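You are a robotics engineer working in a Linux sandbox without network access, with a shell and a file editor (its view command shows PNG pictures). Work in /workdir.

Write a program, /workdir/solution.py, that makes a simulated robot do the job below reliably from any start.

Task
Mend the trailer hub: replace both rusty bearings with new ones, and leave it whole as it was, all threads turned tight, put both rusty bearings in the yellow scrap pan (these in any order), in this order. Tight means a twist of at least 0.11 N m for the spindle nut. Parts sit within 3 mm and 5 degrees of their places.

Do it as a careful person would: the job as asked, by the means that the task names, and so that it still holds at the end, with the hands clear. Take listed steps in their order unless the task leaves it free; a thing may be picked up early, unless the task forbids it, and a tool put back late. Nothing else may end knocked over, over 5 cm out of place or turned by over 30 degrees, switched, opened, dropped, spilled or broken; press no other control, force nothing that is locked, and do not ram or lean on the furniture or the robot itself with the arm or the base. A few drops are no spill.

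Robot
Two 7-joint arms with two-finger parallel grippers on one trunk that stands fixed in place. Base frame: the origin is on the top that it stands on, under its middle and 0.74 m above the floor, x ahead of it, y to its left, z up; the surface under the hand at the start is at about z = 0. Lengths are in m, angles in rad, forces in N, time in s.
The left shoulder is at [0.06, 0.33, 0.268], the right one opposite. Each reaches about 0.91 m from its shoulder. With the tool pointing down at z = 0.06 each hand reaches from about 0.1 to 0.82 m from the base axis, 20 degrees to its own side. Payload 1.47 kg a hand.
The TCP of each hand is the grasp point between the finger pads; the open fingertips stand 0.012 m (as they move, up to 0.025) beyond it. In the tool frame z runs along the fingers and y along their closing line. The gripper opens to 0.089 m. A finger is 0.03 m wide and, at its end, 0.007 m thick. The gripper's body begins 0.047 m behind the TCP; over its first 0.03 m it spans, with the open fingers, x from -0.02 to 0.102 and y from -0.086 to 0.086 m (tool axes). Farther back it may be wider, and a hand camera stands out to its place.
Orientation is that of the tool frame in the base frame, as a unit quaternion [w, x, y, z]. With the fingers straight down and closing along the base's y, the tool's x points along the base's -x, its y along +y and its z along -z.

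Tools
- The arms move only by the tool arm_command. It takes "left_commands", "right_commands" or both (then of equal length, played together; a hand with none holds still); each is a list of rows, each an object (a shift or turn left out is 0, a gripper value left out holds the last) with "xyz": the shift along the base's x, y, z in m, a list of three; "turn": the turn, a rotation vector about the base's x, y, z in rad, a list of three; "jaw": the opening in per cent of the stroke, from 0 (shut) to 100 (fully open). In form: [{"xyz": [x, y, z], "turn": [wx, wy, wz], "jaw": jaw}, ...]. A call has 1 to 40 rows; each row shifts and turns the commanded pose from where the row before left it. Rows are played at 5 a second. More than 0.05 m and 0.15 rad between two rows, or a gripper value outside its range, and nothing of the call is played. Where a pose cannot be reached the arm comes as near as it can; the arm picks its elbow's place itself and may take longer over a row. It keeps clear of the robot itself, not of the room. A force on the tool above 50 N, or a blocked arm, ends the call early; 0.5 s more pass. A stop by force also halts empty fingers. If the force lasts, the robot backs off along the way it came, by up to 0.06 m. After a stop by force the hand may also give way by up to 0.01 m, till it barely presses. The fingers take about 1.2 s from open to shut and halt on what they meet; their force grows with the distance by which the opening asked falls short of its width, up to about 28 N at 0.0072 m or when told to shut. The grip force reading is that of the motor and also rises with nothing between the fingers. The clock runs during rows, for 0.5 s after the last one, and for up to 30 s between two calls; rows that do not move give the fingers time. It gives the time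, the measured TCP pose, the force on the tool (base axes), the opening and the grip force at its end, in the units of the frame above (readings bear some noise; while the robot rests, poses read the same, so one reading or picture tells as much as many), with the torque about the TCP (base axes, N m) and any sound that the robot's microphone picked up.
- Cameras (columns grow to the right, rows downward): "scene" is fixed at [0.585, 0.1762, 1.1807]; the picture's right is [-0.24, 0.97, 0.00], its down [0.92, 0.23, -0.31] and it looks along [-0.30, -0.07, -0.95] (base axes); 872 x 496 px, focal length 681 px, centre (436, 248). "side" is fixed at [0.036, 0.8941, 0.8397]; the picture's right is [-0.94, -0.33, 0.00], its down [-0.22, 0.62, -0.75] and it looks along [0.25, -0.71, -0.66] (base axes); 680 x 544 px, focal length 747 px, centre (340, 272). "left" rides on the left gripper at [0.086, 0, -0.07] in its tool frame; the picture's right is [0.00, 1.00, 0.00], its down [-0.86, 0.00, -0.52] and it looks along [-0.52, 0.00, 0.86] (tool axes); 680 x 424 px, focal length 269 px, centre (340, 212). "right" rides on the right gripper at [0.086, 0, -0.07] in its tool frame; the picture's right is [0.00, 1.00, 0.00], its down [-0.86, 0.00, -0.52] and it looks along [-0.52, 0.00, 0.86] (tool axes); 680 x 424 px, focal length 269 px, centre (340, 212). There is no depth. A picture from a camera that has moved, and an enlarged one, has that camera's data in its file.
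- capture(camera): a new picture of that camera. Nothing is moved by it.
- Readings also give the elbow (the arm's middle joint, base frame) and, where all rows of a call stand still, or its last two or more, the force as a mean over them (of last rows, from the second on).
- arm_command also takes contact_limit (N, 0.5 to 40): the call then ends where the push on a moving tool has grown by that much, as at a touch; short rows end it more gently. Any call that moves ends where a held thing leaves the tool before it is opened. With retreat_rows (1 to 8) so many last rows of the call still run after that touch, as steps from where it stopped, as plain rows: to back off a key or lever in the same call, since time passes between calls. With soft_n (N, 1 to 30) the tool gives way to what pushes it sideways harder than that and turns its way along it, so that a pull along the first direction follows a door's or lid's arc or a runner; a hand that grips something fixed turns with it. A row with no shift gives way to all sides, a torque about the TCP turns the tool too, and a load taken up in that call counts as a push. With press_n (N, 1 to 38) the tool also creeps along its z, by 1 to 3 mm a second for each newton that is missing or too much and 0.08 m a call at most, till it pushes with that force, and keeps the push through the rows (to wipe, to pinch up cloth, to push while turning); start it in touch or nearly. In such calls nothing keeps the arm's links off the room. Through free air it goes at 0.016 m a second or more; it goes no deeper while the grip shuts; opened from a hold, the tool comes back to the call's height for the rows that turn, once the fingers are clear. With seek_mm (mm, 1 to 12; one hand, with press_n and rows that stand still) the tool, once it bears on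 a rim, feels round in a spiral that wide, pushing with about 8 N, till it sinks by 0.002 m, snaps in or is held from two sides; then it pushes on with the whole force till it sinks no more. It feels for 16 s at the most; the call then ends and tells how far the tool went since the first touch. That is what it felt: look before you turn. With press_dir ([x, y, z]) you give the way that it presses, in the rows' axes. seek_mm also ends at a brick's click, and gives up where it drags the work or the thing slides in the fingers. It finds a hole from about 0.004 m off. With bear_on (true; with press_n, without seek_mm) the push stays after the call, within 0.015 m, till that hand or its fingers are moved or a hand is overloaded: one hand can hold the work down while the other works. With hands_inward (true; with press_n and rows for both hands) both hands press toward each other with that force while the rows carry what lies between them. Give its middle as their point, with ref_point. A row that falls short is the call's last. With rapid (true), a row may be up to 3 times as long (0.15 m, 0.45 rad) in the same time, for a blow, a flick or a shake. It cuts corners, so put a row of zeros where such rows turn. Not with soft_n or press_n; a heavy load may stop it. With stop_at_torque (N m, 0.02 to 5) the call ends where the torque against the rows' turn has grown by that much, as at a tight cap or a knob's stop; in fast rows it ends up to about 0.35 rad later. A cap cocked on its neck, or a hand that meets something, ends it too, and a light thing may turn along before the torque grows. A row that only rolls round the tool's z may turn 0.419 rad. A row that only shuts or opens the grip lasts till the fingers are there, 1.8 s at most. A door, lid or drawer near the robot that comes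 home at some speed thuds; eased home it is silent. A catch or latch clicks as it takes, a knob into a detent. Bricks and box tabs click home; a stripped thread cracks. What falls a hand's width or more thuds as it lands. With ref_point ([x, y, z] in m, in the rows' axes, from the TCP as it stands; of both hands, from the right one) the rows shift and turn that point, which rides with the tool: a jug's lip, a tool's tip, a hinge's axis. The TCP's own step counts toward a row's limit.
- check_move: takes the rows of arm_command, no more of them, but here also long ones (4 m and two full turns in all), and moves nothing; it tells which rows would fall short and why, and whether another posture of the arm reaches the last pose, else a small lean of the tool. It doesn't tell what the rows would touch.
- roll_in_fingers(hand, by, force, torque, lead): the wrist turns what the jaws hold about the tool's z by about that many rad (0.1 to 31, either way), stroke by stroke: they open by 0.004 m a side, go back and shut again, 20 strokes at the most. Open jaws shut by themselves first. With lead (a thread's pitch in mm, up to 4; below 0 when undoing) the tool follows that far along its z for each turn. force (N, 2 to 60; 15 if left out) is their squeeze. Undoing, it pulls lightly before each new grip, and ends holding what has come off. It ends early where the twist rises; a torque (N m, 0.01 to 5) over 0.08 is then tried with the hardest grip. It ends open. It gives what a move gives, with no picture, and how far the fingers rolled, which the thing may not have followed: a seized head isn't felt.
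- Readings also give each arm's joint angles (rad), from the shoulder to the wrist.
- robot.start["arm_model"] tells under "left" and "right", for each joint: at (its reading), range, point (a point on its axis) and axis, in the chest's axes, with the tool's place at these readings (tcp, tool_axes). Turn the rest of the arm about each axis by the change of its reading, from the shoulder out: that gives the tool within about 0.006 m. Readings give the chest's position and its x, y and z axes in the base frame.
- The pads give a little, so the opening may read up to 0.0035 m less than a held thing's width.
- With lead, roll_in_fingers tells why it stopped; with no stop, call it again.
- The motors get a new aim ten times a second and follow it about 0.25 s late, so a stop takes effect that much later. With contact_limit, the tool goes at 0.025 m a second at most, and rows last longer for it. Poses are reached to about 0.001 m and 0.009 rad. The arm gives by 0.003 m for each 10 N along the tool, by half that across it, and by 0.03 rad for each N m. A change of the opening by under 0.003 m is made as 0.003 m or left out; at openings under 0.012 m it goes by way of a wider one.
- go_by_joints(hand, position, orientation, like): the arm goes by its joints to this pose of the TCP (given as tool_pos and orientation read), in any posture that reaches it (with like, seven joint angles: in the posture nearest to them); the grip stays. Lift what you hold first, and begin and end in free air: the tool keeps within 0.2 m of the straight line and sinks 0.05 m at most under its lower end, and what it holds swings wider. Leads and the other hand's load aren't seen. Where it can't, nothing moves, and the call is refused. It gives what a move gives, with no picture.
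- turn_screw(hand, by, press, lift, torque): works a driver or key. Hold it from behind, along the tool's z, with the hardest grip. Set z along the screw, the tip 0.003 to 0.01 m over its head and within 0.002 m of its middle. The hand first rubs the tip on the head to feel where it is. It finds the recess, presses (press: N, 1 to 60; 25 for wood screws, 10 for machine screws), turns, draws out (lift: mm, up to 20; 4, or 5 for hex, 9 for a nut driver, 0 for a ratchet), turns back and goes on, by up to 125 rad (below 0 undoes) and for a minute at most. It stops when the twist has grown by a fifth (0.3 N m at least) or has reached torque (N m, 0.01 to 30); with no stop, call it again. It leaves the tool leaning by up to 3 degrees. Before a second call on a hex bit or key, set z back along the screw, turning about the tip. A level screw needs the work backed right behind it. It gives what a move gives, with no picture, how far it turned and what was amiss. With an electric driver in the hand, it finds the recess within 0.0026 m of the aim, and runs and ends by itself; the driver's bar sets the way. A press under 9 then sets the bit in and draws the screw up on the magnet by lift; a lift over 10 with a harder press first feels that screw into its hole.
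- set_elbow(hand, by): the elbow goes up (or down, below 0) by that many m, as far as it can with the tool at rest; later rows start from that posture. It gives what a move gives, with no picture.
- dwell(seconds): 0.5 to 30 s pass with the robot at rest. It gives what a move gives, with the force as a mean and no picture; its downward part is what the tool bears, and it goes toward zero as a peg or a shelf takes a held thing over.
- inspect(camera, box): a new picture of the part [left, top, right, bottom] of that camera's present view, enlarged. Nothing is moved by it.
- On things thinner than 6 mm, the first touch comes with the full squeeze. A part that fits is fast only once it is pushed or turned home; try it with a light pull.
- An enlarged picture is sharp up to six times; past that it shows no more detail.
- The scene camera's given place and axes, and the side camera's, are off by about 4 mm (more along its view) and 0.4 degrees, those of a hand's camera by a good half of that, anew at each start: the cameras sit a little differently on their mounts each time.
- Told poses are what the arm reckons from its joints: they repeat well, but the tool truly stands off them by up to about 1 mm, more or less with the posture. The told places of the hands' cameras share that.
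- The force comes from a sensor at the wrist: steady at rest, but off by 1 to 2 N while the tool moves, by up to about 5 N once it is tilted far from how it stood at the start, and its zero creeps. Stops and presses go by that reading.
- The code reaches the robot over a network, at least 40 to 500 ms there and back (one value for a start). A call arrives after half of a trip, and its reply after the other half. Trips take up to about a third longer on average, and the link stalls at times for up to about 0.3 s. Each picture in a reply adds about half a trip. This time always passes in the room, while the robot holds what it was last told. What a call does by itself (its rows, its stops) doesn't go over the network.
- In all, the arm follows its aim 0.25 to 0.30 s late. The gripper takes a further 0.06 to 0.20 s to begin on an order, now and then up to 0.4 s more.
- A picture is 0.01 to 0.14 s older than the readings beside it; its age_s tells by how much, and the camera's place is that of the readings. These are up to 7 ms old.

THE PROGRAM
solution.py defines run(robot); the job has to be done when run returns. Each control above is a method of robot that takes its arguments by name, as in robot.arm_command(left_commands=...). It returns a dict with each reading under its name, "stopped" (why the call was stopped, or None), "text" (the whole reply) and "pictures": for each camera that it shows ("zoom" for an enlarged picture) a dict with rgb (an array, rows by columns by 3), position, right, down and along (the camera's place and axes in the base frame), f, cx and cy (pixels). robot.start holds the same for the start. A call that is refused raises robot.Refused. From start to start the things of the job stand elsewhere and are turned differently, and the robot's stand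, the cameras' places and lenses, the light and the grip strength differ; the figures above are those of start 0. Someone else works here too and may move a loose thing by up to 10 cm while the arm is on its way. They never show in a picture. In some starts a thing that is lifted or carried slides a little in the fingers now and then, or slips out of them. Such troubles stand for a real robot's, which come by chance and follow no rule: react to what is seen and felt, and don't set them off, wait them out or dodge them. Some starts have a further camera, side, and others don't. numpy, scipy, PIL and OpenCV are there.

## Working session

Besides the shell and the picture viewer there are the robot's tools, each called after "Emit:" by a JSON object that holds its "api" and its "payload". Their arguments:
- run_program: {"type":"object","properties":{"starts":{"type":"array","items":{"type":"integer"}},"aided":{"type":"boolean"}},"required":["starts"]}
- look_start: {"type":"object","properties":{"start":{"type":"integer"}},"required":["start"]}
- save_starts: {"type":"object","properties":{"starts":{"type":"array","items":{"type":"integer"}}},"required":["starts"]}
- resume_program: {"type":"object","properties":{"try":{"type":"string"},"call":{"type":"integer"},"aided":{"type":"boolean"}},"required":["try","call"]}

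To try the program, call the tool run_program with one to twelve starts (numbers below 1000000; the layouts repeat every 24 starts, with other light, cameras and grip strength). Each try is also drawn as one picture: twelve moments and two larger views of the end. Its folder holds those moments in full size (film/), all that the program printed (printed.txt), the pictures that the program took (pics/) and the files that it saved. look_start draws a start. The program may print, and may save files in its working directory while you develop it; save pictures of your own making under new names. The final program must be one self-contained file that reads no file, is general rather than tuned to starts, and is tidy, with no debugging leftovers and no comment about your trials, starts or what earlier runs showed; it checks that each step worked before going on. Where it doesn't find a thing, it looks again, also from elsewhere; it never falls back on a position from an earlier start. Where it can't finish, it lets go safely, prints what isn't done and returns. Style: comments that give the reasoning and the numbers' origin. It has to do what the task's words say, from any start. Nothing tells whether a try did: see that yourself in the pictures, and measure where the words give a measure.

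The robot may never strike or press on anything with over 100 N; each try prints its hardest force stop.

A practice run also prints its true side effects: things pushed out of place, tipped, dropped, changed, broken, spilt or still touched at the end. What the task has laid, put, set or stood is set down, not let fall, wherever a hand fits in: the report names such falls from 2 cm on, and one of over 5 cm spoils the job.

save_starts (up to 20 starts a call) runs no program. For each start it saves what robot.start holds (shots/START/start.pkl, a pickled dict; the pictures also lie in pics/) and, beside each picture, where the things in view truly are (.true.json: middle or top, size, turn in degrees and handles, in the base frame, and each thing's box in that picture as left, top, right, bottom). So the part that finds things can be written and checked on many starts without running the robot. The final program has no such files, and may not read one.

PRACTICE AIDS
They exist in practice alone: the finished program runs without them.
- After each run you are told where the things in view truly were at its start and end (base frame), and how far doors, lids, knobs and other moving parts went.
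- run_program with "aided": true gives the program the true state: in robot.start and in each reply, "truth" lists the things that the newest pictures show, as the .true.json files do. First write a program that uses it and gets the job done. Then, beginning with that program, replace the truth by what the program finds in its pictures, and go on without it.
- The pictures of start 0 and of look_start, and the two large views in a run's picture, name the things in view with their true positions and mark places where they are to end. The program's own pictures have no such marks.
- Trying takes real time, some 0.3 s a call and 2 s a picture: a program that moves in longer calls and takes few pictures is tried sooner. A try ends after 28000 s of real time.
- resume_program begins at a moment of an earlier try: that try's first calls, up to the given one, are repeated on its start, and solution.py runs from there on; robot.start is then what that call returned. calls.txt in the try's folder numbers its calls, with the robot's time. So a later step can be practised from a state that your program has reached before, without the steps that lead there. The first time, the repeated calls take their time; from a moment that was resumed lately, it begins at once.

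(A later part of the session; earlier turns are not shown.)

```bash
cd /workdir/dev; sed -n 271,520p p8_job.py
```

```text
        if firmly:
            self.measure_stand(arm.look(nut.pose.p, 0.07))
            line_up()
            self.shut_on(arm, nut)
        else:
            arm.set_jaws(nut.width + 1.5 * MM)

    def turn_nut(self, arm, nut, angle, step, limit):
        """Turn the nut, above 0 to undo it, following its thread; tell whether a torque over the limit stopped it."""
        before = arm.winding(arm.pose)
        stopped = arm.play(roll_rows(angle, step, PITCH * angle) + STILL * 3, stop_at_torque=limit)
        turned = arm.winding(arm.pose) - before
        if arm.held:
            arm.ease(arm.zero, (1, 1, 0))
        else:
            turned -= np.clip(turned, -0.17, 0.17)   # the play lets the nut lag by some 10 degrees
        height = np.clip(nut.pose.p[2] + PITCH * turned, nut.seat, nut.seat + nut.lead_in)
        nut.pose = level_pose(np.r_[nut.pose.p[:2], height], nut.pose.yaw + turned)
        log("TURNED", round(turned, 2), round(height * 1000, 1), stopped, arm.force - arm.zero, arm.torque[2])  #DBG
        return stopped

    def on_thread(self, arm):
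        """Try the firmly held nut with a light pull: 3 mm make some 6 N on its thread, and else lift it."""
        pull = (arm.zero - arm.probe(-3 * MM))[2]
        log("ON THREAD?", pull)  #DBG
        if pull > 2.5:
            arm.ease(arm.zero)
        return pull > 2.5

    def unscrew(self, arm):
        nut = arm.held
        if nut.pose.p[2] < nut.seat + 2 * MM and self.turn_nut(arm, nut, np.pi / 3, 0.1, 1.0):
            raise Trouble("the spindle nut does not break loose")
        # The thread is four turns long, which makes nine strokes.
        for _ in range(16):
            if nut.pose.p[2] > nut.seat + nut.lead_in - 0.3 * MM:
                if not arm.held:
                    self.regrip_nut(arm, nut, 0.0, firmly=True)
                if not self.on_thread(arm):
                    return
            self.regrip_nut(arm, nut, -np.pi / 2, firmly=False)
            self.turn_nut(arm, nut, np.pi, 0.25, 0.3)
        raise Trouble("the spindle nut does not come off its thread")

    def start_thread(self, arm, nut):
        """Turn the nut by a third of a turn, gripped firmly and lightly pressed, until it holds against a pull."""
        for _ in range(5):
            for _ in range(2):
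                self.turn_nut(arm, nut, -np.pi / 3, 0.1, 0.12)
            arm.ease(arm.zero)
            if self.on_thread(arm):
                return
            arm.sink(arm.pose.p[2] - 8 * MM, arm.zero)
            self.regrip_nut(arm, nut, np.pi / 3, firmly=True)
            arm.probe(1.5 * MM)
        raise Trouble("the spindle nut does not take its thread")

    def screw_on(self, arm):
        """Run the nut down with play, and turn it home slowly with a firm grip."""
        nut, firmly = arm.held, False
        if nut.pose.p[2] > nut.seat + nut.lead_in - 2 * MM:
            self.start_thread(arm, nut)
        for _ in range(30):
            self.regrip_nut(arm, nut, np.pi / 6 if firmly else np.pi / 2, firmly)
            if not firmly:
                firmly = self.turn_nut(arm, nut, -np.pi, 0.15, 0.08) or nut.pose.p[2] < nut.seat + 0.1 * MM
            elif self.turn_nut(arm, nut, -np.pi / 3, 0.025, 0.12) and self.tighten(arm, nut):
                return
            else:
                firmly = nut.pose.p[2] < nut.seat + 1.2 * MM
        raise Trouble("the spindle nut does not come tight")

    def tighten(self, arm, nut):
        """Creep up to a twist of 0.2 N m, read at rest: safely over the 0.11 asked, and about what the nut had."""
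        for _ in range(12):
            arm.play(roll_rows(-0.015, 0.02) + STILL * 3)
            log("TIGHTEN", arm.torque[2], arm.force - arm.zero, round(heading(arm.pose), 3))  #DBG
            if arm.torque[2] > 0.2:
                return True
        return False

    def press_cap(self, arm, cap):
        """Press the cap home with the shut fingertips, 5 N at a time, until it snaps. In a grip it slides at 15 N."""
        touch = cap.pose.p + (CAP.top + tip_reach(0)) * UP
        self.go(arm, Pose(touch + 15 * MM * UP, tool_axes(arm.unwound(touch))))
        arm.set_jaws(0)
        zero = arm.rest()
        arm.sink(touch[2] - 6 * MM, zero)
        for _ in range(20):
            log("PRESS", arm.force - zero, round((arm.pose.p[2] - tip_reach(0) - CAP.top - cap.seat) * 1000, 1), arm.snapped)  #DBG
            if arm.snapped or arm.force[2] - zero[2] > 44:    # at 50 N the robot stops
                break
            arm.play([{"xyz": [*((arm.force - zero) * arm.GIVE)[:2], -1.5 * MM]}] + STILL * 3)
        arm.shift(30 * MM * UP)
        arm.set_jaws(cap.opening)
        if not arm.snapped:
            raise Trouble("the dust cap does not snap home")

    def put_on(self, arm):
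        """Carry the held part over the spindle and line it up, the hub body turned as it was."""
        bench, part = self.bench, arm.held
        above = bench.stand.p + (SPINDLE.top + (7 if part.shape is CAP else 0) * MM - part.shape.foot) * UP
        turns = np.arange(0, 2 * np.pi - 0.01, np.pi / 2 if part.shape is HUB else np.pi / 12)
        yaws = (bench.fixtures[PLATE].yaw if part.shape is HUB else arm.load.yaw) + turns
        options = [(float(part.shape is HUB and by > 0), level_pose(above + 15 * MM * UP, yaw) @ arm.hold.inverse())
                   for by, yaw in zip(turns, yaws)]
        relief, cloud = bench.relief(4 * MM, SPINDLE, *bench.stack), arm.cloud()
        sinking = above[2] + 15 * MM - part.seat
        choice = self.choose([arm], options, lambda tool: relief.gap(tool.to_world(cloud)) > sinking)
        if choice is None:
            raise Trouble("the hand does not get over the spindle")
        self.go(*choice)
        self.check_hold(arm)
        if part.grip[0]:
            # A leaning wrist stands a little differently off its told pose, so the spindle is measured anew.
            view, held = arm.look(bench.stand.p + 0.135 * UP, 0.085), [(part.shape, arm.load)]
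            pose = fit([view], bench.assembly(), bench.stand, [1 * MM, 1 * MM, 0.3 * MM, 0.003, 0.003, 0], held)
            above[:2] = pose.to_world(0.14 * UP)[:2]
        self.come_to(arm, level_pose(above + 4 * MM * UP, arm.load.yaw) @ arm.hold.inverse())

    def insert(self, arm):
        """Let the held part down the spindle until it bears, which it has to do at its seat or its lead-in."""
        bench, part = self.bench, arm.held
        height, arm.zero = part.seat + part.lead_in, arm.rest()
        bears = arm.sink(arm.pose.p[2] - arm.load.p[2] + height - 4 * MM, arm.zero)
        log("SANK", part.name, bears, round((arm.load.p[2] - part.seat) * 1000, 1))  #DBG
        if not bears or arm.load.p[2] > height + 1.5 * MM:
            self.lift_off(arm)
            raise Trouble(f"the {part.name} does not go down to its seat")
        bench.found(part, level_pose(bench.stand.p + height * UP, arm.load.yaw), bench.stack)

    def mount(self, part):
        bench, arm = self.bench, self.fitter
        self.locate_stand(part)
        if part not in bench.stack:
            self.fetch(part, arm, part.grip)
            arm.snapped = False
            self.put_on(arm)
            self.insert(arm)
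        elif part.shape is NUT:
            self.take_on_spindle(part)
        if part.shape is NUT:
            self.screw_on(arm)
        if arm.held:
            arm.ease(arm.zero + 1.5 * UP)
            self.let_go(arm)
        if part.shape is CAP:
            self.press_cap(arm, part)
        view = self.locate_stand(part)
        if match([view], *part.body, bench.bodies(part), 0.5 * MM) < 0.25 or part.pose.p[2] > part.seat + 1.6 * MM:
            bench.lose(part)
            raise Trouble(f"the {part.name} does not show on its seat")

    def scrap(self, part):
        bench = self.bench
        arm, style = self.next_taker(part)
        if not self.sees_pan(arm):
            self.find_fixtures(PAN)
            if not self.sees_pan(arm):
                raise Trouble("the pan is not where it seemed to be")
        if bench.in_pan(part):
            self.confirm(self.look_at(part.pose.p, 0.1, [arm])[0], part)
            return
        self.fetch(part, arm, style)
        if not self.sees_pan(arm):
            raise Trouble("the pan has been moved")
        self.set_down(arm, bench.pan_places())

    def finish(self):
        self.review()
        for part in self.rusty:
            if not self.bench.in_pan(part):
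                self.scrap(part)
        self.park(*self.arms)

    def recover(self, trouble):
        """Bring both hands to rest, open and empty, with whatever they held put down, and see what has moved."""
        bench = self.bench
        for arm in self.arms:
            part = arm.held
            if part is None:
                continue
            if isinstance(trouble, Slipped):
                part.pose, arm.held = arm.load, None
                bench.lose(part)
                arm.set_jaws(part.opening)
                spy(self.robot, "scene")  #DBG
            elif part in bench.stack:
                self.let_go(arm)
            else:
                self.lay_aside(arm, *self.next_taker(part))
        self.review()

    def withdraw(self):
        """Leave off safely: park what a hand holds, or else lower it where it is, and draw the hands back."""
        with contextlib.suppress(Trouble, self.robot.Refused):
            self.recover(None)
        for arm in self.arms:
            with contextlib.suppress(Trouble, self.robot.Refused):
                if arm.held:
                    arm.sink(0.0, arm.rest())
                    self.let_go(arm)
            arm.held = None
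            with contextlib.suppress(Trouble, self.robot.Refused):
                self.park(arm)

    def attempt(self, step):
        """Run a step, each of which starts from whatever state it finds, until it works; the last trouble is raised."""
        trouble = None
        for _ in range(TRIES):
            try:
                if trouble:
                    self.recover(trouble)
                return step()
            except (Trouble, self.robot.Refused) as caught:
                trouble = caught
                print(f"Trouble: {trouble}.")
                log("TROUBLE", trouble)  #DBG
                spy(self.robot, "scene")  #DBG
        raise Stuck(trouble)


def run(robot):
    mechanic = Mechanic(robot)
    steps = list(mechanic.steps())
    for index, (name, step) in enumerate(steps):
        try:
            log("STEP", name)  #DBG
            mechanic.attempt(step)
            spy(robot, "scene")  #DBG
        except Stuck as reason:
            mechanic.withdraw()
            print(f"Giving up: {reason}.")
            print("Not done:", "; ".join(name for name, _ in steps[index:]))
            return
    print("The hub is mended and both rusty bearings are in the pan.")
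```

```bash
cat /tmp/t22.py; cat /workdir/dev/replay.py; cat /workdir/dev/ed.py; ls /workdir/runs | tail -30; cat /workdir/dev/tr.sh
```

```text
import os,time; os.chdir('/tmp')
exec(open('/workdir/solution.py').read()); exec(open('/workdir/dev/tools.py').read()); exec(open('/workdir/dev/replay.py').read())
ims=[]
for run,t1 in (('032_start52',700),('032_start68',1300),('032_start71',1000),('032_start61',1500)):
    P=[(t,f) for t,f in pics_of(run) if f.endswith('scene.png')]
    a=loadpic(P[0][1])['rgb']; b=loadpic(min(P,key=lambda p:abs(p[0]-t1))[1])['rgb']
    A,B=[np.log(cv2.blur(x,(3,3)).astype('f4')+20) for x in (a,b)]
    d=B-A; d-=np.median(d,axis=(0,1)); lum=d.mean(2); chroma=np.linalg.norm(d-lum[...,None],axis=2)
    m=np.dstack([chroma>0.12,lum>0.3,lum<-0.5]).astype('u1')*255
    ims+= [b,m]
sheet(ims,2,'/workdir/pics/z.png')
# offline: rebuild the two views before each EXAMINED line of a run
import re,os,subprocess
def nums(s): return np.array([float(x) for x in s.replace(',',' ').split()])
CAM=Pose([0.086,0,-0.07],np.column_stack([[0,1,0],unit(np.array([-0.8572,0,-0.5149])),unit(np.array([-0.5149,0,0.8572]))]))
def pics_of(run):
    ts=[float(l.split()[1]) for l in open(f'/workdir/runs/{run}/calls.txt') if l.split()[3] in('inspect','capture')]
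    fs=sorted([f for f in os.listdir(f'/workdir/runs/{run}/pics') if f.endswith('png') and not f.startswith('000')],key=lambda f:int(f.split('_')[0]))
    return [(t,f'/workdir/runs/{run}/pics/'+f) for t,f in zip(ts,fs)]
def examines(run):
    P=pics_of(run); mounts={}; out=[]; moves=[]; bodies={}; truth={}
    for l in open(f'/workdir/runs/{run}/trace.txt'):
        m=re.match(r'CALIBRATED (\w+) \[(.*?)\] (\S+) \[(.*?)\]',l)
        if m:
            M=Mount(.0025,.005); M.error=nums(m[4])/1000; mounts[m[1][0]]=M
            p=nums(m[2])/1000; p[2]=0
            if m[1]=='right': bodies[BOARD]=level_pose(p,0)
            else: bodies[PLATE]=Pose(p); bodies[SPINDLE]=Pose(p)
        m=re.match(r'HOLD dust cap \[(.*?)\]',l)
        if m and 'cap' not in bodies: 
            M=Mount(.0025,.005); M.error=mounts['l'].error.copy(); M.error[0]-=nums(m[1])[1]/1000; mounts['l']=M; bodies['cap']=None
        m=re.match(r'    t(\d+)/\d+ (\w) .* w([\d.]+) j',l)
        if m: moves.append((int(m[1]),m[2],float(m[3])/1000))
        m=re.match(r'\s+TRUTH (.*) \(([^)]*)\) (\S+) (\S+)',l)
        if m: truth.setdefault(m[1],[]).append((nums(m[2]),float(m[4]) if m[4]!='None' else 0))
        m=re.match(r'EXAMINED (.*?) \[(.*?)\] \[(.*?)\] tilt (\S+) score (\S+)',l)
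        if m:
            fs=[(t,f) for t,f in P if t<=moves[-1][0]+1.9 and f.endswith('zoom.png') and json.load(open(f[:-4]+'.json'))['position'][2]<0.6][-2:]
            views=[]
            for t,f in fs:
                mv=[x for x in moves if x[0]<=t+0.5][-1]; pic=loadpic(f); v=View(pic,mounts[mv[1]])
                v.tool=v.told@CAM.inverse(); v.width=mv[2]; views.append(v)
            name=m[1]; key={'spacer':'brass spacer','washer':'thrust washer'}.get(name,name)
            if 'bearing' in name: key='rusty bearing' if 'rusty' in name else 'new blue bearing'
            pt=nums(m[2])/1000; T=[t for t in truth.get(key,[])[-(6 if 'bearing' in name else 1):]]
            T=min(T[::-1],key=lambda t:np.linalg.norm(t[0]-pt)) if T else (np.zeros(3),0)
            out.append(dict(run=run,name=name,point=pt,old=(nums(m[3])/1000,float(m[4]),float(m[5])),views=views,truth=T,others=[(k,v) for k,v in bodies.items() if k!='cap'],files=[f for _,f in fs]))
    return out
PARTS={p.name:p for k in('rusty','new') for p in hub_parts(k)}
def sub(f, a, b, n=1):
    f='/workdir/dev/'+f; s=open(f).read()
    assert s.count(a)>=1, ('missing', f, a[:70])
    assert n is None or s.count(a)==n, ('count', s.count(a), a[:70])
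    open(f,'w').write(s.replace(a,b))
def between(f, a, b, new):
    f='/workdir/dev/'+f; s=open(f).read(); i=s.index(a); j=s.index(b,i) if b else len(s)
    open(f,'w').write(s[:i]+new+s[j:])
026_start27
026_start28
027_start1
027_start26
027_start27
027_start28
027_start29
027_start30
027_start34
027_start35
028_start35
029_start1
029_start35
030_start0
030_start35
031_start1
031_start26
031_start35
032_start51
032_start52
032_start53
032_start54
032_start59
032_start61
032_start63
032_start65
032_start66
032_start68
032_start70
032_start71
#!/bin/bash
# tr.sh run  -> summary lines of trace
grep -v "^    t" runs/$1/trace.txt | sed 's/  */ /g; s/np.float64//g; s/\[ /[/g; s/ \]/]/g; s/\([0-9][0-9]\.[0-9]\)[0-9]\+/\1/g; s/\(0\.[0-9][0-9]\)[0-9]\+/\1/g' | cut -c1-${2:-170}
```

```bash
cd /workdir/runs; for d in 032_*; do echo "== $d"; grep -E "DROP|TROUBLE" $d/trace.txt | cut -c1-110 | head -24; tail -2 $d/printed.txt | cut -c1-150; done
```

```text
== 032_start51
DROP rusty outer bearing [240.699 350.196 184.2  ]
TROUBLE dropped on purpose
DROP rusty outer bearing [265.772 240.403 117.5  ]
TROUBLE dropped on purpose
TROUBLE the rusty outer bearing is not to be found
DROP hub body [265.283 261.378 198.5  ]
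TROUBLE dropped on purpose
TROUBLE the right hand met something on its way
TROUBLE the hub body is not to be found
TROUBLE the hub body is not to be found
Giving up: time.
Not done: taking the hub body off; taking the spacer off; taking the rusty inner bearing off; fitting the new inner bearing; fitting the spacer; fitti
== 032_start52
DROP dust cap [273.108 172.977 179.146]
TROUBLE dropped on purpose
TROUBLE the dust cap is not to be found
DROP spacer [335.504 192.679 108.399]
TROUBLE dropped on purpose
TROUBLE the rusty inner bearing left the fingers
TROUBLE no hand gets at the spacer
TROUBLE no hand gets at the spacer
TROUBLE no hand gets at the spacer
TROUBLE no hand gets at the spacer
TROUBLE no hand gets at the spacer
TROUBLE no hand gets at the spacer
Giving up: no hand gets at the spacer.
Not done: fitting the spacer; fitting the hub body; fitting the new outer bearing; fitting the washer; fitting the spindle nut; fitting the dust cap; 
== 032_start53
DROP hub body [230.879 187.347 201.4  ]
TROUBLE dropped on purpose
DROP new inner bearing [161.211 -62.58   48.957]
TROUBLE dropped on purpose
TROUBLE the spacer is not where it was
TROUBLE no hand gets at the hub body
TROUBLE no hand gets at the hub body
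TROUBLE no hand gets at the hub body
TROUBLE no hand gets at the hub body
TROUBLE no hand gets at the hub body
TROUBLE no hand gets at the hub body
Giving up: no hand gets at the hub body.
Not done: fitting the hub body; fitting the new outer bearing; fitting the washer; fitting the spindle nut; fitting the dust cap; putting the rusty in
== 032_start54
TROUBLE the new outer bearing left the fingers
DROP rusty outer bearing [ 335.083 -102.567   68.872]
TROUBLE dropped on purpose
TROUBLE the rusty outer bearing is not to be found
TROUBLE the rusty outer bearing is not to be found
Giving up: time.
Not done: putting the rusty outer bearing in the pan; a last look at the pan, with the hands drawn back
== 032_start59
DROP spacer [337.725 239.406 106.8  ]
TROUBLE dropped on purpose
TROUBLE no hand gets at the spacer
TROUBLE no hand gets at the spacer
TROUBLE no hand gets at the spacer
TROUBLE no hand gets at the spacer
TROUBLE no hand gets at the spacer
TROUBLE no hand gets at the spacer
Giving up: no hand gets at the spacer.
Not done: fitting the spacer; fitting the hub body; fitting the new outer bearing; fitting the washer; fitting the spindle nut; fitting the dust cap; 
== 032_start61
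DROP new inner bearing [ 238.577 -222.605  100.262]
TROUBLE dropped on purpose
DROP new inner bearing [239.904 157.018 155.654]
TROUBLE dropped on purpose
TROUBLE the spacer is not where it was
TROUBLE the spacer is not to be found
TROUBLE the rusty outer bearing left the fingers
TROUBLE the rusty outer bearing is not to be found
Giving up: time.
Not done: putting the rusty outer bearing in the pan; a last look at the pan, with the hands drawn back
== 032_start63
DROP rusty outer bearing [247.634  98.783 131.001]
TROUBLE dropped on purpose
TROUBLE the fingers did not shut on the rusty outer bearing
TROUBLE the fingers did not shut on the rusty outer bearing
TROUBLE the fingers did not shut on the rusty outer bearing
TROUBLE the fingers did not shut on the rusty outer bearing
TROUBLE the fingers did not shut on the rusty outer bearing
Giving up: the fingers did not shut on the rusty outer bearing.
Not done: taking the rusty outer bearing off; taking the hub body off; taking the spacer off; taking the rusty inner bearing off; fitting the new inne
== 032_start65
TROUBLE the spacer left the fingers
DROP hub body [221.35  79.26  71.77]
TROUBLE dropped on purpose
TROUBLE the hub body does not go down to its seat
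DROP rusty inner bearing [ 540.384 -269.138  121.134]
TROUBLE dropped on purpose
Trouble: dropped on purpose.
The hub is mended and both rusty bearings are in the pan.
== 032_start66
DROP dust cap [247.21  335.021 202.721]
TROUBLE dropped on purpose
DROP dust cap [288.156 242.599 134.562]
TROUBLE dropped on purpose
DROP new outer bearing [ 253.99  -131.381  100.243]
TROUBLE dropped on purpose
TROUBLE the dust cap does not go down to its seat
DROP dust cap [327.978 149.99   85.382]
TROUBLE dropped on purpose
TROUBLE the dust cap does not go down to its seat
TROUBLE the dust cap does not go down to its seat
TROUBLE the dust cap does not go down to its seat
TROUBLE the dust cap does not go down to its seat
Giving up: the dust cap does not go down to its seat.
Not done: fitting the dust cap; putting the rusty inner bearing in the pan; putting the rusty outer bearing in the pan; a last look at the pan, with t
== 032_start68
DROP spindle nut [249.684 180.94  171.8  ]
TROUBLE dropped on purpose
DROP spacer [347.881 239.835 107.723]
TROUBLE dropped on purpose
TROUBLE the spindle nut is not to be found
TROUBLE the spacer is not to be found
TROUBLE no hand gets at the spacer
Giving up: time.
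Not done: fitting the spacer; fitting the hub body; fitting the new outer bearing; fitting the washer; fitting the spindle nut; fitting the dust cap; 
== 032_start70
DROP rusty inner bearing [237.066 212.58  183.503]
TROUBLE dropped on purpose
DROP new inner bearing [237.429  63.823 117.281]
TROUBLE dropped on purpose
DROP rusty inner bearing [ 542.635 -247.839   69.509]
TROUBLE dropped on purpose
DROP rusty inner bearing [ 541.781 -267.165  124.332]
TROUBLE dropped on purpose
Trouble: dropped on purpose.
The hub is mended and both rusty bearings are in the pan.
== 032_start71
DROP new inner bearing [236.578  -4.416 100.782]
TROUBLE dropped on purpose
DROP spacer [289.155 244.89  192.821]
TROUBLE dropped on purpose
TROUBLE no hand gets at the spacer
DROP hub body [290.241 143.838 114.783]
TROUBLE dropped on purpose
TROUBLE the hand does not get over the spindle
TROUBLE there is no room to put the new outer bearing down
TROUBLE there is no room to put the new outer bearing down
TROUBLE there is no room to put the new outer bearing down
TROUBLE there is no room to put the new outer bearing down
TROUBLE there is no room to put the new outer bearing down
Giving up: there is no room to put the new outer bearing down.
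Not done: fitting the new outer bearing; fitting the washer; fitting the spindle nut; fitting the dust cap; putting the rusty inner bearing in the pan
```

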